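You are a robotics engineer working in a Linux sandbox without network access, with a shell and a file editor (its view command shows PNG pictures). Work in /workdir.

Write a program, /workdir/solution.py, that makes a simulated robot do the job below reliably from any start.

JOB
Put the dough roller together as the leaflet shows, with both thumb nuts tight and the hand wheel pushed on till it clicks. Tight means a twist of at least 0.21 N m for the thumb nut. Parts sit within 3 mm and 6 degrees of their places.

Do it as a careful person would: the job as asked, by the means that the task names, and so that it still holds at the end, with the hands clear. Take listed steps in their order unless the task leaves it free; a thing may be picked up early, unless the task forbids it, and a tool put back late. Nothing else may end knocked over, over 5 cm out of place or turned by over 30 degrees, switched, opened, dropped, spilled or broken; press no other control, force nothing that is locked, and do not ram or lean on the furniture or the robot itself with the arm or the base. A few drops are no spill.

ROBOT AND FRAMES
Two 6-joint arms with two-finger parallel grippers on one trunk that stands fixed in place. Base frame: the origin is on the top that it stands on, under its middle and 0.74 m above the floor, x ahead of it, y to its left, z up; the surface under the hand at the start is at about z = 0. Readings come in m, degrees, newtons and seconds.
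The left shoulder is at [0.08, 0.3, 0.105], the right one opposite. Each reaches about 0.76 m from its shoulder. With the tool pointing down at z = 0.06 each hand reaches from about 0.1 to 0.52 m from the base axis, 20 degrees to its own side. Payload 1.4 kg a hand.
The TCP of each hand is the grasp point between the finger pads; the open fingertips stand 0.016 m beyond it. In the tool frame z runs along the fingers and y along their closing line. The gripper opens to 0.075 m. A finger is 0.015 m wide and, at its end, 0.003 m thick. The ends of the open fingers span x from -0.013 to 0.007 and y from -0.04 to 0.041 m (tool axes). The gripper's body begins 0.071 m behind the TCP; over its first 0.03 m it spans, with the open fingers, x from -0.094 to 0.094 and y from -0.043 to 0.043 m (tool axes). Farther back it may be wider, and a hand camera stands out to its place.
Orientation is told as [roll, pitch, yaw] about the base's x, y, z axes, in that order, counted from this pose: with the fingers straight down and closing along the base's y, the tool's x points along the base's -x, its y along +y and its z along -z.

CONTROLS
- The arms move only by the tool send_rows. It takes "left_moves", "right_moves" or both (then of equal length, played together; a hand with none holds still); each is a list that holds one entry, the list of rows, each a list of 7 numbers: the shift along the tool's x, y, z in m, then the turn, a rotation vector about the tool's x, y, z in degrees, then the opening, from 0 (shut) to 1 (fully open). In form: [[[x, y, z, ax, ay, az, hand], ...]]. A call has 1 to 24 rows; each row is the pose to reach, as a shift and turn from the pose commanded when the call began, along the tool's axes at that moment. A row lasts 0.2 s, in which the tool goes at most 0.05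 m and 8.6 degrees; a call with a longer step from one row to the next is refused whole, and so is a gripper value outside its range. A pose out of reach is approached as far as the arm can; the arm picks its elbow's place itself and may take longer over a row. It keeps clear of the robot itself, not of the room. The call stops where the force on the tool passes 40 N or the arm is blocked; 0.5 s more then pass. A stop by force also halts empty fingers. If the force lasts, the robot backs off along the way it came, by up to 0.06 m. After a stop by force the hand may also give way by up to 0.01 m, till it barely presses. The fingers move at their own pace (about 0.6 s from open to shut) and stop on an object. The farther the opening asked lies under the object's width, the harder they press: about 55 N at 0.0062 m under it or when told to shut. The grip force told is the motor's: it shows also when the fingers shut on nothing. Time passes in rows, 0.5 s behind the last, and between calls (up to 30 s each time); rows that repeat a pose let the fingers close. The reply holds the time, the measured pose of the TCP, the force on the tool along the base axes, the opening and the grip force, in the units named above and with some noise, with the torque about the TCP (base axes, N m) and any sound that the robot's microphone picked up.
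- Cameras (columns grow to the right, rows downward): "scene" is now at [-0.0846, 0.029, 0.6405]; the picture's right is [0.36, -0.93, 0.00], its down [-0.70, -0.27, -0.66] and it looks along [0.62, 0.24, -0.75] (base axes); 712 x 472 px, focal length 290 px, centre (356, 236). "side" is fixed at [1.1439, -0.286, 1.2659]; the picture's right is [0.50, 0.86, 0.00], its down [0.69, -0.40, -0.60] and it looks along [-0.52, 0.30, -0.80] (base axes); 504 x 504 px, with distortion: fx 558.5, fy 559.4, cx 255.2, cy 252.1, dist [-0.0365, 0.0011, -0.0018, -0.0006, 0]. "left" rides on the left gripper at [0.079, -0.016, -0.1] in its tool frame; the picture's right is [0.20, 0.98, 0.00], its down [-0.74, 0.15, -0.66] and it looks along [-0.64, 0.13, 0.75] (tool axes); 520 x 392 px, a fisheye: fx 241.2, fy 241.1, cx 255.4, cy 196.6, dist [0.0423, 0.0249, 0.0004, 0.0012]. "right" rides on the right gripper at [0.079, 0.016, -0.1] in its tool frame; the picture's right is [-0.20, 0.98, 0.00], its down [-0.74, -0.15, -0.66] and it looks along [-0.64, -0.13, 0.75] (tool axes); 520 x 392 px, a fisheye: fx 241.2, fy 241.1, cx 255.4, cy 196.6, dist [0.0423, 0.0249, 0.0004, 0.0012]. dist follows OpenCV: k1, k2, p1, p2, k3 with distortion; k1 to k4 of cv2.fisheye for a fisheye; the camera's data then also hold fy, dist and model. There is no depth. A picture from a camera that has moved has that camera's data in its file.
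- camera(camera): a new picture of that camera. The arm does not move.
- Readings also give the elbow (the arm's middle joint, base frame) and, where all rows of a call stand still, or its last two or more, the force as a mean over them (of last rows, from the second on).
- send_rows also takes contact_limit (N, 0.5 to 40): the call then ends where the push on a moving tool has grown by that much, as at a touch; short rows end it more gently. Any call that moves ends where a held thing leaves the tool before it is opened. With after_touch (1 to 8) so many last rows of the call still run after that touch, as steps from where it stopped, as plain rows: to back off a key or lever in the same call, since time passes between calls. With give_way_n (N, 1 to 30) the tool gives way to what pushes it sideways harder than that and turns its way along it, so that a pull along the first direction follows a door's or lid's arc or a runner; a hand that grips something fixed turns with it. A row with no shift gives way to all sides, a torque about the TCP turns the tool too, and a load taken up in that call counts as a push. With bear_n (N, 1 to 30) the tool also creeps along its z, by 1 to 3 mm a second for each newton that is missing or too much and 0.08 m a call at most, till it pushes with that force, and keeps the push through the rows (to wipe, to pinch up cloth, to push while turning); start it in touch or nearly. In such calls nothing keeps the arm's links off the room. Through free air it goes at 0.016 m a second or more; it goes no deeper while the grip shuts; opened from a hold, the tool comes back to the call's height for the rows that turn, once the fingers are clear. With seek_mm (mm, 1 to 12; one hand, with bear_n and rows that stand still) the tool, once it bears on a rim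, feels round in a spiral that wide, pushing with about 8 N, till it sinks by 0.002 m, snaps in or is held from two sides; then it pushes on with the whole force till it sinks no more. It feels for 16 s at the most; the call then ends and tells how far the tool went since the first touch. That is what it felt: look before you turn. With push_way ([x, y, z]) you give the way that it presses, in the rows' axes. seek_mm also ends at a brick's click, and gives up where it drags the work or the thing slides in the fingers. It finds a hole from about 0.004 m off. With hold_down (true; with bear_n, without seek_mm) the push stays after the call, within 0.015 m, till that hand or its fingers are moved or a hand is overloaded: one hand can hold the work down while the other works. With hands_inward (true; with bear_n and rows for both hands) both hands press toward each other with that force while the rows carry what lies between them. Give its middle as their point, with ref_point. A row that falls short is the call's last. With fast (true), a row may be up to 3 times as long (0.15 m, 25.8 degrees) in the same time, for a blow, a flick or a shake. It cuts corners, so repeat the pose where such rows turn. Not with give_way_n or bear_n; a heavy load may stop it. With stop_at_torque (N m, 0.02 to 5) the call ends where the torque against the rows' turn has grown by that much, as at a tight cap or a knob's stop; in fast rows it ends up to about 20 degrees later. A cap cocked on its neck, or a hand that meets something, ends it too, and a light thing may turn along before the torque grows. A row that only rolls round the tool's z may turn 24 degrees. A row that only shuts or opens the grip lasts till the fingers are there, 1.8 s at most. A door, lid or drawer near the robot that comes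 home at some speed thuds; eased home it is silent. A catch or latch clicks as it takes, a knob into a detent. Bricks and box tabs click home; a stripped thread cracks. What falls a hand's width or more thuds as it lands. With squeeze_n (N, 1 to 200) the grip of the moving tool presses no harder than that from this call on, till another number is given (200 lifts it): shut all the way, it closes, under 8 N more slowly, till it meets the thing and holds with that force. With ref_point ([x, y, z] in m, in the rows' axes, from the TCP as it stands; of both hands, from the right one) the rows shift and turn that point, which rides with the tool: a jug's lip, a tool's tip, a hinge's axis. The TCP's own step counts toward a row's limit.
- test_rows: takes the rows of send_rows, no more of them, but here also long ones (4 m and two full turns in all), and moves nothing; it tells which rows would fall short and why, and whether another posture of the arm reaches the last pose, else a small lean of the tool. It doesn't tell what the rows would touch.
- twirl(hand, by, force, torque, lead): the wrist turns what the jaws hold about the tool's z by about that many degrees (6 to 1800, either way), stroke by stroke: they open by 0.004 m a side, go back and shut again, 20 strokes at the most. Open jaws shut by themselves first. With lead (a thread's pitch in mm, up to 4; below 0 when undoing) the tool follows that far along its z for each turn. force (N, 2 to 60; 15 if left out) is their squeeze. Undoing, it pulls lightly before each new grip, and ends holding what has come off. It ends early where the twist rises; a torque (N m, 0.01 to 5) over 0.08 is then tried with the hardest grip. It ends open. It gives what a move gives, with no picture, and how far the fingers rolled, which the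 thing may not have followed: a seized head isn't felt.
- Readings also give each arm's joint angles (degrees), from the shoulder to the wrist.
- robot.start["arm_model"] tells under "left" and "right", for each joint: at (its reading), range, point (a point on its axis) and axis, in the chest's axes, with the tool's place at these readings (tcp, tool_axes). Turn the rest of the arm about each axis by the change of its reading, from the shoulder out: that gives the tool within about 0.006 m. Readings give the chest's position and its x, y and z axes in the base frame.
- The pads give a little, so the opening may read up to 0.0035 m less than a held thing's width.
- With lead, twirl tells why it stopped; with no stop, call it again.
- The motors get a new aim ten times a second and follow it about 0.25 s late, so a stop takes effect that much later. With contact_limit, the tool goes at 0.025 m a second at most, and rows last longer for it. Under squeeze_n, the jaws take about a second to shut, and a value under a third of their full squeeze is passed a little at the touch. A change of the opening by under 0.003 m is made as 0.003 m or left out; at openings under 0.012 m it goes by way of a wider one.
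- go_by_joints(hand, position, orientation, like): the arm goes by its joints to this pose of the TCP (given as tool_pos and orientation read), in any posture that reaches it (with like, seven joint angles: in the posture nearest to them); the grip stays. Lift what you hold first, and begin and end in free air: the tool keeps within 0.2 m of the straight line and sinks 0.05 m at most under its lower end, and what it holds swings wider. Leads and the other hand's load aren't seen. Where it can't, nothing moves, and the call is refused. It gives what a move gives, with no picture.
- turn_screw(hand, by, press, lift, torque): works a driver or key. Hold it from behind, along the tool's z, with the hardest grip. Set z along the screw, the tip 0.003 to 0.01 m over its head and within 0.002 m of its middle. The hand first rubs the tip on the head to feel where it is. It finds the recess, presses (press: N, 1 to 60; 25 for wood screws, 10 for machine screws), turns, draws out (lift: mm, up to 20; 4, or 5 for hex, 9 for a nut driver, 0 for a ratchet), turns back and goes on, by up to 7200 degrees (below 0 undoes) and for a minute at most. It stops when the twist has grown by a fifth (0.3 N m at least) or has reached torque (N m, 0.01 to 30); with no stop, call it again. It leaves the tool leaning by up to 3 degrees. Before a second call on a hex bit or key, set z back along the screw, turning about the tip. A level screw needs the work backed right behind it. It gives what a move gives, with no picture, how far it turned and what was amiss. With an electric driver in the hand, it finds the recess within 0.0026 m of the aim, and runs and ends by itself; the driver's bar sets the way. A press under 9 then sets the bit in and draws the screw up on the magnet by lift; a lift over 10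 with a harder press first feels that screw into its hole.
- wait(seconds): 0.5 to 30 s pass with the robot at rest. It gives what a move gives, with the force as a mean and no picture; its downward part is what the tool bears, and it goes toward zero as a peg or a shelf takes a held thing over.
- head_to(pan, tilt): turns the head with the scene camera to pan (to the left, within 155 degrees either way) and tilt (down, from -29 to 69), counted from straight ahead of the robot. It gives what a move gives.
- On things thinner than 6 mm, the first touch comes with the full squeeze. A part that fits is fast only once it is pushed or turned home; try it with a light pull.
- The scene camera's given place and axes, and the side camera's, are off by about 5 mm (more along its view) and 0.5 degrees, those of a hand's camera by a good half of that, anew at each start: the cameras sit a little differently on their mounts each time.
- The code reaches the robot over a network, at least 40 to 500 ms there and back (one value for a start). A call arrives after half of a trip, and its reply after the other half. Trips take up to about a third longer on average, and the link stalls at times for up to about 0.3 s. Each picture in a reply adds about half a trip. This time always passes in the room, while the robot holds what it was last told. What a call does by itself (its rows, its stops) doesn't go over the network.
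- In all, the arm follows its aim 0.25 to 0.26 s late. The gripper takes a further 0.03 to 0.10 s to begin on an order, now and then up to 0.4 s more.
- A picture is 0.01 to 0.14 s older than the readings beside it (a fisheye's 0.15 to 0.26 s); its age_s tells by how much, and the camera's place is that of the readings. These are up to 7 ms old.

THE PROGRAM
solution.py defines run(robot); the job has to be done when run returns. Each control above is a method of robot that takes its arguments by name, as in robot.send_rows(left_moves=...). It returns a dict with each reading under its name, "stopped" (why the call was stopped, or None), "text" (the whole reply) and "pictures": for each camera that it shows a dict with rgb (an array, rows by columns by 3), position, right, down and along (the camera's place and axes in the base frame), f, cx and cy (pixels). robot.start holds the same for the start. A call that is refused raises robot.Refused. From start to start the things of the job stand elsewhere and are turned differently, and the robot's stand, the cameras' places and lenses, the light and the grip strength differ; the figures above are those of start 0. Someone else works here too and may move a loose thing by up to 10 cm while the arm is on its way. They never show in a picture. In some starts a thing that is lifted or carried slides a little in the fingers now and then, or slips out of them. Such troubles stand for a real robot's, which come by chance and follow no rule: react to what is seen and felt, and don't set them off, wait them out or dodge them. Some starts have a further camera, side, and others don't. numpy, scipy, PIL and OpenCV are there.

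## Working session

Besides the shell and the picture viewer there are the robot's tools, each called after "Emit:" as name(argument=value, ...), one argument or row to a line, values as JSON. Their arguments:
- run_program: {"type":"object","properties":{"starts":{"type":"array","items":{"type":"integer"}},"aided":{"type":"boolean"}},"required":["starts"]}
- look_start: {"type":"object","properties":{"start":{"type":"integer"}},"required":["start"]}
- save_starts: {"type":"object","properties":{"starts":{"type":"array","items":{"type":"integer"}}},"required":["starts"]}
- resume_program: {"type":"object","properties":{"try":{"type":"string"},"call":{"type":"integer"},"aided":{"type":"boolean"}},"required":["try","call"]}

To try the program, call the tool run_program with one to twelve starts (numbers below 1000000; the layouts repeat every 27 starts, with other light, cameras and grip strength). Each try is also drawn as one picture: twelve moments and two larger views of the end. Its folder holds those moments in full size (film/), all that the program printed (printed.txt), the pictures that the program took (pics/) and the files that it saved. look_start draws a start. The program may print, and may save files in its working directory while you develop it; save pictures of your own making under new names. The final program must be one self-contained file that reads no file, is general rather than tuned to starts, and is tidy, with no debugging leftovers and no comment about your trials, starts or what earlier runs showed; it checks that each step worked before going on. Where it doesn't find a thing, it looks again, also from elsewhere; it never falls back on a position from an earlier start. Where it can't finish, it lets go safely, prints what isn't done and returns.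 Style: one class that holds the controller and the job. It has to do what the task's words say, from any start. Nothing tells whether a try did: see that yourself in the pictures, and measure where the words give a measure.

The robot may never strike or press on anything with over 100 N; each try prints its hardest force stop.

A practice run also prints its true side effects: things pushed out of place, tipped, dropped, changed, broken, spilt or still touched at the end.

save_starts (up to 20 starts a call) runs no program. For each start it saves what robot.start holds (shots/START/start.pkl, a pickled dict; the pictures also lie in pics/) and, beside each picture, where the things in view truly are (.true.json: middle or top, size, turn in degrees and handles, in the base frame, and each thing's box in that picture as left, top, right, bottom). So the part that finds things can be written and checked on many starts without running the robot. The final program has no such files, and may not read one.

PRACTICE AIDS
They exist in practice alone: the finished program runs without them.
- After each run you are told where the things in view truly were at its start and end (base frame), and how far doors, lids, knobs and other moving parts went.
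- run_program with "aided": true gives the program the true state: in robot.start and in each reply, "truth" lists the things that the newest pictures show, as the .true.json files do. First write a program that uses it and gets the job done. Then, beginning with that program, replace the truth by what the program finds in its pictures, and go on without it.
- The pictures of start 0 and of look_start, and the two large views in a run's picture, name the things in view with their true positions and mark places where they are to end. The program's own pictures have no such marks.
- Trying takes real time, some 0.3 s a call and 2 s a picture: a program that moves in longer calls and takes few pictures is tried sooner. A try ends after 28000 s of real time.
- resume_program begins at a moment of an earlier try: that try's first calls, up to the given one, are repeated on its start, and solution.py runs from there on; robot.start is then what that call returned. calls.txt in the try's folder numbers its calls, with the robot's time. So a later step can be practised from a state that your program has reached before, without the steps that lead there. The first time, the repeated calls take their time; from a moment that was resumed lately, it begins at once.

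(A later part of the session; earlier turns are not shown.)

```bash
cd /workdir && cat src/h_work.py
```

```text
    # ------------------------------------------------------------ taking a part and putting it down

    def holding(self, arm):
        """Whether the fingers still have their part. One that is lost will be sought anew."""
        if arm.held and abs(arm.width - HANDLING[arm.held.kind].width) > 0.006:
            self.forget(arm.held)
            arm.held = None
        return arm.held is not None

    def approach(self, arm, thing, tool):
        """Looks at a loose part once more from close by, and brings the tool to this pose in the part's frame."""
        kind, expected = thing.kind, thing.pose
        if not self.travel(arm, self.posture(arm, shift(HOVER * Z) @ expected @ tool)):
            return False
        view = self.look(arm)
        confirmed = self.confirm(arm, view, thing)
        self.survey(view, expected[:3, 3], 0.2)
        target = thing.pose @ tool
        if not confirmed:
            self.mistaken.append((kind, expected[:3, 3]))
        if not confirmed or thing.kind != kind or not np.isfinite(self.merit(arm, target[None], arm.opening, thing, 0.002)[0]):
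            return False
        for height, slack in ((0.02, 8), (0, 2)):
            if self.glide(arm, shift(height * Z) @ target):
                self.trim(arm, shift(height * Z) @ target, TIP, variance(2.5, 2.5, slack, 1.5, 1.5, 2), 2)
        if norm(apply(self.tool(arm), TIP) - apply(target, TIP)) < 0.007:
            return True
        self.rise(arm, HOVER)
        return False

    def pick(self, plan):
        """Takes a part. False if it isn't in the hand afterwards."""
        arm, thing, expected = plan.arm, plan.thing, plan.thing.pose
        arm.opening = plan.gape
        if self.approach(arm, thing, plan.tool):
            self.set_fingers(arm, 0)
            thing.grip = inv(plan.grasp @ twist(gap(np.eye(4), inv(thing.pose @ plan.tool) @ self.tool(arm)) * [1, 0, 1, 0, 1, 0]))
            arm.held = thing
            if not self.holding(arm):
                self.set_fingers(arm, plan.gape)
            self.rise(arm, HOVER)
        if not self.holding(arm):
            arm.failed.append(expected @ plan.tool)
            self.survey(self.look(arm), expected[:3, 3], 0.2)
        return arm.held is not None

    def shove(self, thing):
        """Pushes a part that no grasp reaches to a better place, with the shut fingers. False if that can't be done."""
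        merit, arm, start, end = max(self.shoves(thing), key=lambda way: way[0], default=[-np.inf] * 4)
        if not np.isfinite(merit):
            return False
        arm.opening = 0.012
        if self.approach(arm, thing, start):
            self.glide(arm, thing.pose @ end, 0.2, free=False)
            self.rise(arm, 0.08)
            self.forget(thing)
            self.set_fingers(arm, FULL_OPENING)
            self.survey(self.look(arm), thing.pose[:3, 3], 0.2)
        arm.failed.append(thing.pose @ start)
        return True

    def let_go(self, arm, way=Z):
        """Opens the fingers a little, and draws them off the part."""
        thing, arm.held = arm.held, None
        thing.pose = self.tool(arm) @ thing.grip
        self.relax(arm)
        self.set_fingers(arm, HANDLING[thing.kind].width + 0.007)
        closing = self.tool(arm)[:3, 1]
        self.rise(arm, 0.05, unit(way - closing * (way @ closing)))

    def put_down(self, arm, place):
        thing = arm.held
        self.travel(arm, self.posture(arm, shift(0.03 * Z) @ place @ inv(thing.grip)))
        if self.holding(arm):
            self.sight_held(arm, self.look(arm))
            for height in (0.012, -0.012):
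                self.glide(arm, shift(height * Z) @ place @ inv(thing.grip), 0.2, free=False)
            self.let_go(arm)
            thing.pose = thing.home = shift((thing.pose - place)[:3, 3] * [1, 1, 0]) @ place

    # ------------------------------------------------------------ putting a part in

    def tool_at(self, arm, seat, height):
        """Where the tool is when its part is that far from a seat."""
        return arm.frame @ shift(height * HANDLING[arm.held.kind].way) @ seat @ inv(arm.held.grip)

    def offset(self, kind, seat, T):
        """How far a part at T (in the frame) is from a seat along its way in, and beside that way, at its worse end."""
        how = HANDLING[kind]
        d = apply(T, how.ends) - apply(seat, how.ends)
        return (d @ how.way).max(), norm(np.cross(d, how.way), axis=1).max()

    def held_offset(self, arm, seat):
        return self.offset(arm.held.kind, seat, inv(arm.frame) @ self.tool(arm) @ arm.held.grip)

    def swung(self, arm, q, height):
        """A posture raised by the shoulder alone, which leaves all other joints where friction holds them."""
        return q + LIFT * height / (self.motion(arm, (self.tool(arm, q) @ arm.held.grip)[:3, 3], q)[2] @ LIFT)

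    def locate(self, arm):
        """Finds the frame and the held part in one picture. False if the part is gone."""
        view = self.look(arm)
        if self.holding(arm):
            self.sight_held(arm, view)
        self.sight_frame(arm, view)
        return arm.held is not None

    def line_up(self, arm, seat):
        """Brings the held part right before where it engages, by sight."""
        how = HANDLING[arm.held.kind]
        for _ in range(4):
            if not self.locate(arm):
                return False
            entry = self.posture(arm, self.tool_at(arm, seat, how.entry))
            if not (np.abs(entry - np.clip(entry, LOW, HIGH)) < rad(1)).all():
                return False
            hover = self.tool(arm, self.swung(arm, entry, 0.006)) if how.way[2] else self.tool_at(arm, seat, how.entry + 0.005)
            if self.held_offset(arm, seat)[0] > how.entry + 0.017:
                self.glide(arm, hover)
            elif not self.trim(arm, hover, arm.held.grip[:3, 3], how.tolerance):
                break
        return self.holding(arm)

    def wiggle(self, arm, seat, height):
        """Moves the held part round in a growing spiral, turning it to and fro, while it is pushed toward this height."""
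        how, grip = HANDLING[arm.held.kind], arm.held.grip
        angle = np.linspace(0, 8 * np.pi, 41)[:, None]
        size = np.minimum(0.3 + angle / 28, (8 * np.pi - angle) / 3)
        round_about = 0.0065 * size * (np.cos(angle) * X + np.sin(angle) * np.cross(how.way, X))
        parts = shift(round_about + height * how.way) @ seat @ pose(rot(rad(1.5) * size * np.sin(0.62 * angle) * Z))
        path = self.posture(arm, arm.frame @ parts @ inv(grip))
        self.follow(arm, np.where(np.isnan(path), arm.q, path), free=False)

    def work_in(self, arm, seat, depth):
        """Whether the held part has come this near to its seat. If it hasn't, it is wiggled."""
        for wiggled in (False, True):
            if not self.locate(arm):
                return False
            height, beside = self.held_offset(arm, seat)
            if wiggled or height < depth and beside < 0.004:
                return height < depth and beside < 0.004
            self.wiggle(arm, seat, min(height, HANDLING[arm.held.kind].entry) - 0.009)

    def let_down(self, arm, seat):
        """Moves the held part in with a light push. False if it doesn't go in."""
        how = HANDLING[arm.held.kind]
        depth = how.entry - 0.014 - self.held_offset(arm, seat)[0]
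        if how.way[2]:
            self.follow(arm, [self.swung(arm, arm.q, depth)], 0.15, free=False)
        else:
            self.glide(arm, shift(depth * arm.frame[:3, :3] @ how.way) @ self.tool(arm), 0.15, free=False)
        if not self.work_in(arm, seat, how.entry - 0.0035):
            return False
        fall = how.loose + self.release(arm, arm.held, seat[None], inv(arm.held.grip)[None])[0][0]
        if how.loose or self.held_offset(arm, seat)[0] < fall + 0.002:
            return True
        self.glide(arm, self.tool_at(arm, seat, fall if fall else -0.005), 0.2, free=False)
        return self.work_in(arm, seat, 1.3 * fall + 0.005)

    def put_in(self, arm, seat):
        """Puts the held part into its seat, or else back where it came from. True if it was let go in the seat."""
        thing, how = arm.held, HANDLING[arm.held.kind]
        self.travel(arm, self.posture(arm, self.tool_at(arm, seat, how.above)))
        for across, along in ((0, 0), (-1.5, 0), (1.5, 0), (0, 2), (0, -2)):
            nudge = shift((across * X + along * np.cross(how.way, X)) / 1e3)
            if not self.holding(arm) or not self.line_up(arm, nudge @ seat):
                break
            if self.let_down(arm, seat):
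                self.let_go(arm, Z if how.way[2] else -self.tool(arm)[:3, 2])
                self.set_fingers(arm, FULL_OPENING)
                return True
            if arm.held:
                self.glide(arm, self.tool_at(arm, seat, how.entry + 0.008))
        if self.holding(arm):
            arm.failed.append(self.tool_at(arm, seat, how.above - 0.01))
            self.rise(arm, 0.03, self.frame[:3, :3] @ how.way)
            self.put_down(arm, thing.home)
        return False

    def inspect(self, arm, thing, seat, heights):
        """Seeks a part at about these heights over its seat. Gives its pose in the frame, or None."""
        view = self.look(arm)
        self.sight_frame(arm, view)
        way, others = HANDLING[thing.kind].way, self.screens(arm, view, thing.pose)
        spread = variance(*(0.6 + 2.4 * np.abs(way @ seat[:3, :3])), 2, 2, 1)
        fits = [fit(view, SHAPES[thing.kind], inv(view.pose) @ arm.frame @ shift(h * way) @ seat, spread, others) for h in heights]
        found = max(fits, key=lambda f: f.quality + 0.1 * (f is fits[0]))
        return inv(arm.frame) @ view.pose @ found.pose if found.quality > 0.45 and found.support > 15 else None

    def check(self, arm, thing, seat):
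        """Whether a part that was let go has come to rest where it should. If not, it counts as loose again."""
        how = HANDLING[thing.kind]
        for again in (False, True):
            if again:
                self.rise(arm, 0.03, unit(Z - self.tool(arm)[:3, 2]))
            T = self.inspect(arm, thing, seat, np.arange(how.loose, how.entry + 0.006, 0.006))
            if T is not None and max(self.offset(thing.kind, seat, T) - np.array([how.loose, 0])) < 0.004:
                self.forget(thing)
                thing.pose = self.frame @ seat
                self.fitted.append(thing)
                return True
        if T is None:
            self.forget(thing)
        else:
            thing.pose = self.frame @ T
        return False

    # ------------------------------------------------------------ the nuts and the wheel

    def stroke(self, arm, nut):
        """The longest clockwise run of grasps round a nut that the arm can follow."""
        best, score = [], -np.inf
        for lean in range(0, 51, 5):
            grasps = holds([NUT_RIM], np.arange(270, -270, -STROKE_STEP), [lean], 0)[0]
            tools = shift([[0 * Z], [0.012 * Z]]) @ nut.pose @ grasps
            fine = (self.ease(arm, tools) > -0.3).all(0)
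            if fine.any():
                fine[fine] = (self.room(arm, self.posture(arm, tools[:, fine]), 0.046, nut) > TOUCH).all(0)
            for run in np.split(np.arange(len(fine)), np.flatnonzero(np.diff(fine)) + 1):
                run = run[max(len(run) - 25, 0) // 2:][:25]
                if fine[run[0]] and len(run) - lean / 8 > score:
                    best, score = grasps[run], len(run) - lean / 8
        return best

    def tighten(self, arm, path):
        """Turns a nut in small steps with the full grip, till it resists enough. Gives the twist that it took."""
        self.set_fingers(arm, 0)
        twists = []
        for before, q in zip(path, path[1:]):
            self.play(arm, [self.rest(arm, q) + np.clip((q - before) / rad(0.05), -1, 1) * PLAY] * 2)
            twists.append(self.reply[arm.name + "_torque"][2] - WRIST_DRAG)
            if min(twists[-2:]) > TWIST or self.reply["stopped"]:
                break
        return max(twists)

    def screw(self, nut, seat):
        """Runs a nut down stroke by stroke, with a light grip that slips once it is seated, and then tightens it."""
        seat = shift(seat[:3, 3])
        nut.pose = self.frame @ seat
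        arm, grasps = max(((arm, self.stroke(arm, nut)) for arm in self.arms),
                          key=lambda way: len(way[1]) - 100 * norm((nut.pose[:3, 3] - arm_base(way[0].side))[:2]))
        if len(grasps) < 4:
            raise RuntimeError("there is no room to turn a nut")
        height, arm.opening = HANDLING["nut"].loose, 0.048
        self.travel(arm, self.posture(arm, nut.pose @ shift(0.04 * Z) @ grasps[0]))
        self.sight_frame(arm, self.look(arm))
        self.glide(arm, arm.frame @ seat @ shift(height * Z) @ grasps[0])
        for count in range(20 + 600 // len(grasps)):
            T = self.inspect(arm, nut, seat, height + np.array([0, -0.002, 0.002]))
            before, height = height, height - 0.0003 if T is None else (T - seat)[2, 3]
            stud = arm.frame @ seat @ shift((height - 0.001) * Z)
            self.trim(arm, stud @ grasps[0], TIP, variance(2, 2, 2.5, 2, 2, 5), 1)
            if height < 0.002 and before - height < 1e-5 * len(grasps) or height < -0.002:
                tools = stud @ turned(Z, np.arange(0, -STROKE_STEP * min(len(grasps) - 1, 8), -1.5)) @ grasps[0]
                twist = self.tighten(arm, self.posture(arm, tools))
            else:
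                self.set_fingers(arm, 0.029)
                self.follow(arm, self.posture(arm, stud @ grasps[::-2][::-1]), free=False, relax=False)
                twist = 0
            self.relax(arm)
            self.set_fingers(arm, 0.048)
            if twist > TWIST:
                self.rise(arm, 0.05)
                return
            path = self.posture(arm, stud @ grasps[::2])
            self.follow(arm, path[np.abs(path - arm.q).max(1).argmin()::-1])
        raise RuntimeError("a nut didn't get tight")

    def press(self, arm, force):
        """Pushes with the fingertips for a moment, by laying the aim beyond them."""
        bend = self.bend(arm, arm.q, force, apply(self.tool(arm), TIP))
        self.play(arm, [self.rest(arm, arm.q) + bend + np.clip(bend, -0.7 * PLAY, 0.7 * PLAY)] * 4, 0.3)
        self.play(arm, [self.rest(arm, arm.q)] * 2, 0.5)

    def push_on(self, wheel, seat):
        """Pushes the wheel along its shaft, with a finger on either side of the hub, till it clicks."""
        R = Rotation.from_euler("ZXZ", [(a, -90 - b, c) for a, b, c in product(range(-20, 21, 10), range(0, 31, 10), range(0, 360, 30))],
                                degrees=True).as_matrix()
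        tools = pose(R, seat[:3, 3] - 0.009 * Y - R @ [0.001, 0, 0.016])
        for _ in range(3):
            merit = [np.min([self.merit(arm, self.frame @ shift(-d * Y) @ tools, 0.022, None) for d in (0.004, 0.05)], 0)
                     - 30 * (1 - R[:, 1, 2]) for arm in self.arms]
            if not np.isfinite(np.max(merit)):
                break
            k, n = np.unravel_index(np.argmax(merit), np.shape(merit))
            arm, tool, self.snapped = self.arms[k], tools[n], False
            arm.opening = 0.022
            self.travel(arm, self.posture(arm, self.frame @ shift(-0.05 * Y) @ tool))
            for d in (0.03, 0.02):
                self.sight_frame(arm, self.look(arm))
                self.glide(arm, arm.frame @ shift(-d * Y) @ tool)
                self.trim(arm, arm.frame @ shift(-d * Y) @ tool, TIP, variance(1.5, 3, 1.5, 3, 3, 3))
            self.glide(arm, arm.frame @ shift(0.005 * Y) @ tool, 0.15, free=False)
            for force in range(8, 37, 4):
                if not self.snapped:
                    self.press(arm, force * arm.frame[:3, 1])
            self.rise(arm, 0.05, -self.frame[:3, 1])
            if self.snapped:
                return
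            arm.failed.append(self.frame @ tool)
        raise RuntimeError("the wheel didn't click")

    # ------------------------------------------------------------ the job

    def find_frame(self, picture):
        view = self.scene_view(picture)
        for found in spot(view, "frame", np.array([0.38, 0.12]), 0.25, 2)[:1]:
            if found.quality > 0.65:
                self.frame = planar(*found.pose[:2, 3], wrap(yaw_of(found.pose), np.pi))
                self.fixtures = [(SHAPES["frame"], self.frame), (SHAPES["mast"], np.eye(4))]

    def get_ready(self):
        """Finds the frame, learns where the hands' cameras sit, and seeks the parts."""
        pictures = self.robot.start["pictures"]
        self.find_frame(pictures["scene"])
        for pan in (0, 40, -30):
            if self.frame is None:
                self.find_frame(self.look_round(pan, 50))
        if self.frame is None:
            raise RuntimeError("the roller's frame wasn't found")
        for arm in self.arms:
            arm.mount, arm.frame = find_mount(view_of(pictures[arm.name]), arm.side, arm.width)[0], self.frame
            self.sight_frame(arm, self.hand_view(arm, pictures[arm.name]))
            self.anchor(arm)
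            self.follow(arm, self.route(arm, self.parked(arm, np.degrees(arm.q[0]) * arm.side)), pause=1)
        self.search([kind for kind, _ in STEPS])

    def candidates(self, kind):
        """The loose parts of a kind. If a search finds none, look-alikes that were only seen from afar will do."""
        family = next(f for f in FAMILIES if kind in f)
        for _ in range(2):
            if all(t.kind != kind for t in self.things):
                self.search([kind])
                self.mistaken = []
            for thing in self.things:
                if thing.kind in family and family != ROLLERS and not thing.sure and all(t.kind != kind for t in self.things):
                    thing.kind = kind
        if all(t.kind != kind for t in self.things):
            raise RuntimeError(f"no {kind} was found")
        return [t for t in self.things if t.kind == kind]

    def fit_part(self, kind, seat):
        """Gets a part of this kind into a seat, trying anew after whatever goes amiss."""
        for _ in range(12):
            things = self.candidates(kind)
            gives = [self.giving(arm, things[0], seat) for arm in self.arms]
            plan = max((self.plan(thing, gives) for thing in things), key=lambda plan: plan.merit)
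            if kind not in ON_STANDS and plan.reach < -2.5 and self.shove(plan.thing):
                continue
            if not np.isfinite(plan.merit):
                raise RuntimeError(f"the {kind} can't be reached")
            if not self.pick(plan):
                continue
            if plan.stop is not None:
                self.put_down(plan.arm, plan.stop)
            elif self.put_in(plan.arm, plan.seat) and self.check(plan.arm, plan.thing, plan.seat):
                for arm in self.arms:
                    arm.failed = []
                return plan.thing
        raise RuntimeError(f"the {kind} couldn't be put in")

    def withdraw(self):
        """Puts back what is still held, and takes the hands clear."""
        for arm in self.arms:
            if self.holding(arm):
                self.put_down(arm, arm.held.pose)
        for arm in self.arms:
            self.travel(arm, self.parked(arm))

    def work(self):
        undone = [(kind, seat) for kind, seats in STEPS for seat in seats]
        try:
            self.get_ready()
            while undone:
                kind, seat = undone[0]
                thing = self.fit_part(kind, seat)
                if kind == "nut":
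                    self.screw(thing, seat)
                elif kind == "wheel":
                    self.push_on(thing, seat)
                undone.pop(0)
        except (RuntimeError, self.robot.Refused) as trouble:
            print(f"Stopped: {trouble}. Not done: {', '.join(kind for kind, _ in undone)}.")
        if self.frame is not None:
            self.withdraw()


def run(robot):
    Assembler(robot).work()
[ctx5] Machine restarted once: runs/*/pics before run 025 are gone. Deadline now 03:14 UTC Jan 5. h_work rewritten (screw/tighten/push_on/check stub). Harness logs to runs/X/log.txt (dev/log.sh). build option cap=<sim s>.
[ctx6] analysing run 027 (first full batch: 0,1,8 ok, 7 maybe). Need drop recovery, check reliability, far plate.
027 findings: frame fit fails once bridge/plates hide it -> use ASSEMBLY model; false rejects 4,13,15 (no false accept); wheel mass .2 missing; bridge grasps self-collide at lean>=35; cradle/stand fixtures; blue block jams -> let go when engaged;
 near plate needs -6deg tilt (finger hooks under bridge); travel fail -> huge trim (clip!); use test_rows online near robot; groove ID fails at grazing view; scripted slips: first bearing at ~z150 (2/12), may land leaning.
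```

```bash
cd /workdir && cat dev/harness.py dev/build.py dev/fake.py dev/set027.py dev/ed.py tmp/a4.py dev/log.sh; ls runs | tail -20; df -h /workdir | tail -1
```

```text
# ================= dev harness
import pickle, base64, time, traceback, functools
np.set_printoptions(suppress=True, linewidth=200, precision=2)
MMDEG = np.array([1e3] * 3 + [180 / np.pi] * 3)
LOG = Record(calls=0, depth=0, view=None, drawn=[], t0=time.time(), parts=0, A=None, extra=None, texts=[], fits=[], plays=False, screwing=False, file=open('log.txt', 'w'))
COLS = [(0, 255, 0), (0, 255, 255), (255, 0, 255), (255, 255, 0)]


def say(*a):
    print("%4d" % LOG.calls + "  " * LOG.depth, *a, flush=True, file=LOG.file)
    if a[0] in ("END", "LOST", "STOPPED", "TEXT", "tighten"):
        print("%4d" % LOG.calls, *a, flush=True)


class Counted:
    def __init__(self, robot):
        self.r, self.start, self.Refused = robot, robot.start, robot.Refused

    def __getattr__(self, name):
        def call(**k):
            out = getattr(self.r, name)(**k)
            LOG.calls += 1
            if out.get("clock", 0) > CAP:
                raise KeyboardInterrupt
            if out.get("stopped"):
                say("STOPPED", name, out["stopped"])
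            if "out of reach" in out.get("text", ""):
                say("REACH", [l for l in out["text"].splitlines() if "out of reach" in l])
            for l in out.get("text", "").splitlines():
                if l.strip() and "joints allow" not in l and "out of reach" not in l and not l.startswith(("clock", "left_", "right_", "chest", "head pan", "stops so far")) and name != "camera" and not l.startswith("stopped"):
                    say("TEXT", name, l[:200])
                    LOG.texts.append(l)
            return out
        return call


def overlay(view, shape, T, col):
    if LOG.view is not view.rgb:
        LOG.view, LOG.im = view.rgb, cv2.resize(view.rgb, None, fx=2, fy=2, interpolation=cv2.INTER_CUBIC)
    P = edges_in(view, shape, T)[0]
    if len(P):
        for u in (project(view, apply(T, P)) + .5) * 2 - .5:
            cv2.circle(LOG.im, (int(round(u[0])), int(round(u[1]))), 0, COLS[col], -1)
    cv2.imwrite("o%04d.jpg" % LOG.calls, (LOG.im[::-1, ::-1] if view.fisheye else LOG.im)[..., ::-1], [1, 88])


def traced(name, before=None, after=None):
    f = getattr(Assembler, name)

    def g(self, *a, **k):
        memo = before(self, *a, **k) if before else None
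        LOG.depth += 1
        try:
            out = f(self, *a, **k)
        finally:
            LOG.depth -= 1
        if after:
            after(self, out, memo, *a, **k)
        return out
    setattr(Assembler, name, g)


def dump(A, tag):
    kinds = {id(s): k for k, s in SHAPES.items()}
    d = {k: v for k, v in vars(A).items() if k not in ("robot", "reply", "fixtures", "get_ready")}
    d["fixtures"] = [(kinds.get(id(s)) or s, T) for s, T in A.fixtures]
    pickle.dump((LOG.calls, d, LOG.extra), open("s%04d_%s.pkl" % (LOG.calls, tag.replace(" ", "")), "wb"))


_fit = fit
def fit(*a, **k):
    LOG.fit = _fit(*a, **k)
    LOG.fits = LOG.fits[-30:] + [LOG.fit]
    return LOG.fit


def force(A, arm):
    return "F %s w %.1f" % (np.round(A.reply[arm.name + "_ft_force"], 0), arm.width * 1e3)


def a_sight(A, out, memo, arm, view, shape, T, doubt):
    kind = next((k for k, s in SHAPES.items() if s is shape), "?")
    say("sight", arm.name, kind, "q %.2f n %d" % (LOG.fit.quality, LOG.fit.support), None if out is None else gap(T, out) * MMDEG,
        "err", np.degrees(arm.error[:6]), arm.error[6:] * 1e3)
    overlay(view, shape, inv(view.pose) @ (T if out is None else out), 2 * (out is None))


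def a_held(A, out, memo, arm, view):
    say("held", out, "q %.2f n %d" % (LOG.fit.quality, LOG.fit.support), gap(memo, arm.held.grip) * MMDEG)
    overlay(Record(**vars(view) | {"free": view.whole}), SHAPES[arm.held.kind], inv(arm.mount) @ arm.held.grip, 1)


DATA, DOWN4 = [], pose(DOWN)
def a_play(A, out, memo, arm, *a, **k):
    DATA.append((LOG.calls, arm.side, arm.held and arm.held.kind, arm.held and arm.held.grip, memo, arm.q, arm.aim, A.reply[arm.name + "_ft_force"], A.reply[arm.name + "_torque"]))
    if LOG.plays:
        say("step", "yaw %.1f" % np.degrees(yaw_of(A.tool(arm) @ DOWN4)), force(A, arm), A.reply[arm.name + "_grip_force"], A.reply[arm.name + "_torque"], np.degrees(arm.aim - arm.q))
traced("play", lambda A, arm, *a, **k: arm.q, a_play)


def a_follow(A, out, memo, arm, path, *a, **k):
    if VERBOSE:
        say("follow", arm.name, len(path), "moved", np.degrees(path[-1] - memo), "miss", np.degrees(arm.q - path[-1]), force(A, arm))


def b_part(A, kind, seat):
    LOG.extra = None
    dump(A, kind)
    if LOG.parts >= PARTS:
        raise KeyboardInterrupt
    LOG.parts += 1
    say("=====", kind, seat[:3, 3] * 1e3, "clock", A.reply["clock"], "real %.0f" % (time.time() - LOG.t0))


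def b_pick(A, p):
    say("pick", p.arm.name, p.thing.kind, "at", p.thing.pose[:3, 3] * 1e3, "yaw %.0f" % np.degrees(yaw_of(p.thing.pose)), "merit %.2f" % p.merit,
        "z", p.grasp[:3, 2], "stop", None if p.stop is None else p.stop[:2, 3])


def b_put(A, arm, seat):
    LOG.extra = (arm.name, seat)
    dump(A, "put")
    say("put_in")


def a_down(A, out, memo, arm, seat):
    say("let_down", out, "at", gap(arm.frame @ seat, A.tool(arm) @ arm.held.grip) * MMDEG if arm.held else None, force(A, arm))


traced("sight", None, a_sight)
traced("sight_held", lambda A, arm, view: arm.held.grip, a_held)
traced("follow", lambda A, arm, *a, **k: arm.q, a_follow)
traced("fit_part", b_part)
traced("pick", b_pick, lambda A, out, m, p: say("picked", out, force(A, p.arm)))
traced("put_in", b_put, lambda A, out, m, *a: say("put", out))
def b_inspect(A, *a):
    LOG.fits = []
def a_inspect(A, out, memo, arm, thing, seat, heights):
    fits = LOG.fits[-len(heights):]
    best = max(fits, key=lambda f: f.quality + 0.1 * (f is fits[0]))
    say("inspect", thing.kind, "q", np.array([f.quality for f in fits]), "n %d" % best.support, None if out is None else gap(seat, out) * MMDEG)
    overlay(LOG.last, SHAPES[thing.kind], best.pose, 1)
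traced("inspect", b_inspect, a_inspect)
traced("hand_view", None, lambda A, out, *a: setattr(LOG, "last", out))
traced("wiggle", lambda A, arm, seat, h: say("wiggle from", gap(arm.frame @ seat, A.tool(arm) @ arm.held.grip) * MMDEG, force(A, arm)))
traced("check", None, lambda A, out, m, *a: say("check", out))
traced("shove", lambda A, t: say("shove", t.pose[:2, 3] * 1e3), lambda A, out, m, *a: say("pulled", out))
traced("travel", None, lambda A, out, m, arm, goal: out or say("TRAVEL FAILED", np.degrees(goal), np.degrees(arm.q)))
traced("put_down", lambda A, *a: say("put_down"))
traced("let_go", lambda A, *a: say("let_go"))
traced("let_down", lambda A, arm, seat: say("let_down from", gap(arm.frame @ seat, A.tool(arm) @ arm.held.grip) * MMDEG), a_down)
traced("trim", lambda A, arm, T, point, *a: gap(A.tool(arm) @ shift(point), T @ shift(point)) * MMDEG,
       lambda A, out, m, arm, T, point, *a: say("trim", out, m, "->", gap(A.tool(arm) @ shift(point), T @ shift(point)) * MMDEG))
traced("route", None, lambda A, out, m, arm, goal: say("route", arm.name, len(out), "to", np.degrees(goal).round(0)))
traced("survey", lambda A, *a, **k: len(A.things), lambda A, out, n, *a, **k: n != len(A.things) and say("known", " ".join("%s(%d,%d)" % (t.kind[:5], *t.pose[:2, 3] * 1e3) for t in A.things)))
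traced("search", lambda A, kinds: say("search", kinds[:2]), lambda A, out, m, kinds: say("missing", {k: A.missing([k]) for k in kinds if A.missing([k])}))
traced("find_tins", None, lambda A, *a: say("tins", [(T[:2, 3] * 1e3).round() for s, T in A.fixtures if s is SHAPES["tin"]]))
traced("holding", lambda A, arm: arm.held, lambda A, out, m, arm: m and not out and say("LOST", m.kind, "w %.1f" % (arm.width * 1e3), "at", A.tool(arm)[:3, 3] * 1e3))
traced("stroke", None, lambda A, out, m, arm, nut: say("stroke", arm.name, len(out) * STROKE_STEP, out[0][:3, 2] if len(out) else None))
traced("tighten", lambda A, *a: (dump(A, "tighten"), setattr(LOG, "plays", True)), lambda A, out, m, *a: (say("tighten", out), setattr(LOG, "plays", False)))
traced("press", lambda A, arm, f: A.tool(arm), lambda A, out, m, arm, f: say("press", f, "moved", gap(m, A.tool(arm)) * MMDEG, A.snapped))
traced("relax", lambda A, arm: LOG.screwing and say("turned", force(A, arm), A.reply[arm.name + "_grip_force"], A.reply[arm.name + "_torque"], np.degrees(arm.aim - arm.q)))
traced("screw", lambda A, *a: (dump(A, "screw"), setattr(LOG, "screwing", True)), lambda A, *a: setattr(LOG, "screwing", False))
traced("push_on", lambda A, *a: dump(A, "push"))

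_fit_part, _screw, _push = Assembler.fit_part, Assembler.screw, Assembler.push_on
SEEN = {}
def d_fit_part(A, kind, seat):
    n = SEEN[kind] = SEEN.get(kind, -1) + 1
    done = [t for t in A.fitted if t.kind == kind]
    if n < len(done):
        return done[n]
    if A.only is None or kind.split()[0] in A.only:
        return _fit_part(A, kind, seat)
def d_after(f):
    def g(A, thing, seat):
        global TWIST
        if thing is not None and not getattr(thing, "done", False):
            if A.only and "strip" in A.only and SEEN["nut"] == 1:
                TWIST = 1.2
            f(A, thing, seat)
            thing.done = True
    return g
Assembler.fit_part, Assembler.screw, Assembler.push_on = d_fit_part, d_after(_screw), d_after(_push)


def run(robot):
    A = LOG.A = Assembler(Counted(robot))
    A.only = None
    if ONLY and "left_tool_pos" in robot.start:
        here = np.r_[robot.start["left_tool_pos"], robot.start["right_tool_pos"]]
        key = min(ONLY, key=lambda k: norm(here - k))
        A.only = ONLY[key] if norm(here - key) < 0.002 else None
        say("only", A.only)
    try:
        if RESUME:
            LOG.calls, d, extra = pickle.loads(base64.b64decode(RESUME))
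            d["fixtures"] = [(SHAPES[s] if isinstance(s, str) else s, T) for s, T in d["fixtures"]]
            vars(A).update(d)
            A.get_ready = lambda: None
            if "left_tool_pos" in robot.start:
                A.take(robot.start)
            else:
                A.take(A.robot.wait(seconds=0.5))
            script(A, extra)
        else:
            A.work()
    except KeyboardInterrupt:
        say("dev stop")
    except Exception:
        traceback.print_exc(file=__import__("sys").stdout)
    LOG.extra = None
    dump(A, "end")
    pickle.dump(DATA, open("data.pkl", "wb"))
    say("END fitted", len(A.fitted), "clock", A.reply["clock"], "real %.0f" % (time.time() - LOG.t0))


def script(A, extra):
    if extra:
        arm = next(a for a in A.arms if a.name == extra[0])
        thing = arm.held
        A.put_in(arm, extra[1]) and A.check(arm, thing, extra[1])
    A.work()
"""python3 dev/build.py [parts=N] [resume=state.pkl] [script=file] [v=1] | final"""
import sys,glob,base64
o=dict(a.split('=') for a in sys.argv[1:] if '=' in a)
s=''.join(open(f).read() for f in sorted(glob.glob('/workdir/src/*.py')))
if 'final' not in sys.argv:
    s+=open('/workdir/dev/harness.py').read()
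    s+='\nPARTS, VERBOSE, RESUME = %s, %s, %r\n'%(o.get('parts',99),o.get('v',0),base64.b64encode(open(glob.glob(o['resume'])[0],'rb').read()).decode() if 'resume' in o else None)
    import pickle
    only={}
    for item in o.get('only','').split(';'):
        if item:
            st,kinds=item.split(':');d=pickle.load(open(f'/workdir/shots/{st}/start.pkl','rb'))
            only[tuple(round(v,3) for v in d['left_tool_pos']+d['right_tool_pos'])]=kinds.split(',')
    s+='ONLY = %r\nCAP = %s\n'%(only,o.get('cap',2400))
    if 'script' in o: s+=open(o['script']).read()
compile(s,'s','exec');open('/workdir/solution.py','w').write(s)
exec(open('/workdir/dev/lib.py').read())
def reading(qs):
    d={'stopped':None}
    for (n,side),q in zip((('left',1),('right',-1)),qs):
        T=forward(side,q)[0];d[n+'_tool_pos']=T[:3,3];d[n+'_orientation']=Rotation.from_matrix(T[:3,:3]@DOWN).as_euler('xyz',degrees=True);d[n+'_width']=.075
    return d
PARK=[rad([135,10,75,70,0,0]),rad([-60,-10,85,70,0,0])]
def world(st):
    A=Assembler(Record(start=reading(PARK)));ps=[picture(f) for f in scenes(st)[-3:]]
    f=A.find_frame(ps[0]);vs=[A.scene_view(p) for p in ps];l=A.find_leaflet(vs[0])
    for v in (vs[1],vs[0],vs[2]): A.survey(v)
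    return A,vs,f,l
def campose(p): return pose(rot(rotvec(np.array([p['right'],p['down'],p['along']]).T)),p['position'])
def replay010():
    d=pickle.load(open('/workdir/shots/0/start.pkl','rb'));A=Assembler(Record(start=d));A.find_frame(d['pictures']['scene'])
    for arm in A.arms:
        arm.told=inv(forward(arm.side,arm.q)[0])@campose(d['pictures'][arm.name]);arm.mount=find_mount(view_of(d['pictures'][arm.name]),arm.side,.075)[0]
    return A
def shot(A,path,width):
    p=picture(path);arm=A.arms['right' in path];arm.q=inverse(arm.side,campose(p)@inv(arm.told));arm.width=width
    A.robot=Record(camera=lambda camera:{'pictures':{camera:p}});return arm,A.look(arm)
def state(f):
    A=Assembler(Record(start=reading(PARK)));n,d,extra=pickle.load(open(glob.glob(f)[0],'rb'))
    d["fixtures"] = [(SHAPES[s] if isinstance(s, str) else s, T) for s, T in d["fixtures"]];vars(A).update(d);return A,extra
import re
def looks(run):
    "list of Records: call, path, arm name, error before, error after, state file, held kind/grip, width, what, q"
    d=f'/workdir/runs/{run}/';pics=sorted([f for f in glob.glob(d+'pics/*.png') if '/000_' not in f],key=lambda f:int(f.split('/')[-1].split('_')[0]))
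    calls=[int(l.split()[0]) for l in open(d+'calls.txt') if 'camera' in l];P=dict(zip(calls,pics));D=pickle.load(open(d+'data.pkl','rb'))
    S=sorted((int(f.split('/')[-1][1:5]),os.path.getmtime(f),'screw' in f or 'push' in f,f) for f in glob.glob(d+'s[0-9]*.pkl'));S.sort(key=lambda s:(s[0],s[2]));err={'left':np.zeros(8),'right':np.zeros(8)};out=[]
    for l in open(d+'log.txt'):
        m=re.match(r'\s*(\d+)\s+sight (\w+) ([a-z ]+) q ([\d.]+) n (\d+) (.*) err \[(.*)\] \[(.*)\]',l)
        if not m: continue
        n,name=int(m[1]),m[2];after=np.r_[rad(np.array(m[7].split(),float)),np.array(m[8].split(),float)/1e3]
        if n in P:
            sf=[s[3] for s in S if s[0]<n]
            if sf:
                prev=[r for r in D if r[0]<n][-1];nxt=([r for r in D if r[0]>n]+[prev])[0]
                held=prev[2];grip=nxt[3] if nxt[2] else prev[3]
                w=.048 if 'screw' in sf[-1] or 'tighten' in sf[-1] else .022 if 'push' in sf[-1] else .075
                if m[3]!='frame': w=min(HANDLING[m[3]].width+.016,.075)
                if held: w=HANDLING[held].width-.0005
                out.append(Record(run=run,call=n,path=P[n][:-4],name=name,before=err[name],after=after,state=sf[-1],held=held,grip=grip,width=w,what=m[3],q=float(m[4]),n=int(m[5]),ok='None' not in m[6],posture=prev[5]))
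        err[name]=after
    return out
def setup(L,after=False):
    A,_=state(L.state);arm=A.arms[L.name=='right'];arm.q,arm.width,arm.error=L.posture,L.width,(L.after if after else L.before).copy()
    if L.held and not arm.held: arm.held=Record(kind=L.held)
    if not L.held and arm.held: A.forget(arm.held);arm.held=None
    if L.held: arm.held.grip=L.grip
    return A,arm,A.hand_view(arm,picture(L.path))
def sub(f,a,b,n=1):
    p='/workdir/'+f if '/' in f else __import__('glob').glob('/workdir/src/'+f+'_*.py')[0]
    s=open(p).read();assert s.count(a)==n,(f,s.count(a),a[:80]);open(p,'w').write(s.replace(a,b))
def method(f,name,new):
    import re
    p=__import__('glob').glob('/workdir/src/'+f+'_*.py')[0];s=open(p).read()
    m=re.search(r'^    def %s\(.*?(?=^    def |^    # ---|^def |\Z)'%name,s,re.S|re.M);assert m,name
    tail=m[0][len(m[0].rstrip('\n')):]
    open(p,'w').write(s[:m.start()]+(new.strip('\n')+tail if new.strip() else '')+s[m.end():])
exec(open('dev/fake.py').read());exec(open('dev/set027.py').read())
def built(A): return shape_of([Record(**vars(s)|{'mid':s.mid+(inv(A.frame)@T)[:3,3]}) for sh,T in A.fixtures[:1]+[(SHAPES[t.kind],t.pose) for t in A.fitted] for s in sh.solids+sh.cuts])
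ims=[]
for run,n in (('027_start4',749),('027_start13',322),('027_start25',767),('027_start15',730)):
    L=[l for l in looks(run) if l.call==n][0];A,arm,view=setup(L);t=time.time();B=built(A);t1=time.time()
    T=A.sight(arm,view,B,A.frame,variance(.5,.5,.3,.05,.05,.1));print(t1-t,time.time()-t1,T is not None)
    ims.append(draw(view,[(B,inv(view.pose)@(A.frame if T is None else T))],2))
sheet(ims,2,'tmp/m.jpg')
#!/bin/bash
# log.sh run [from] [to] [width]
grep -v "joints allow\|stops so far\|clock: " /workdir/runs/$1/log.txt | sed 's/ err \[.*//; s/  */ /g' | awk -v a=${2:-0} -v b=${3:-99999} '($1+0>=a && $1+0<=b) || $1+0==0' | cut -c1-${4:-190}
025_start26
025_start3
025_start5
025_start6
025_start8
026_start0
026_start3
026_start5
027_start0
027_start1
027_start13
027_start15
027_start19
027_start2
027_start23
027_start25
027_start26
027_start4
027_start7
027_start8
/dev/vda        252G  3.1G   79G   4% /
```

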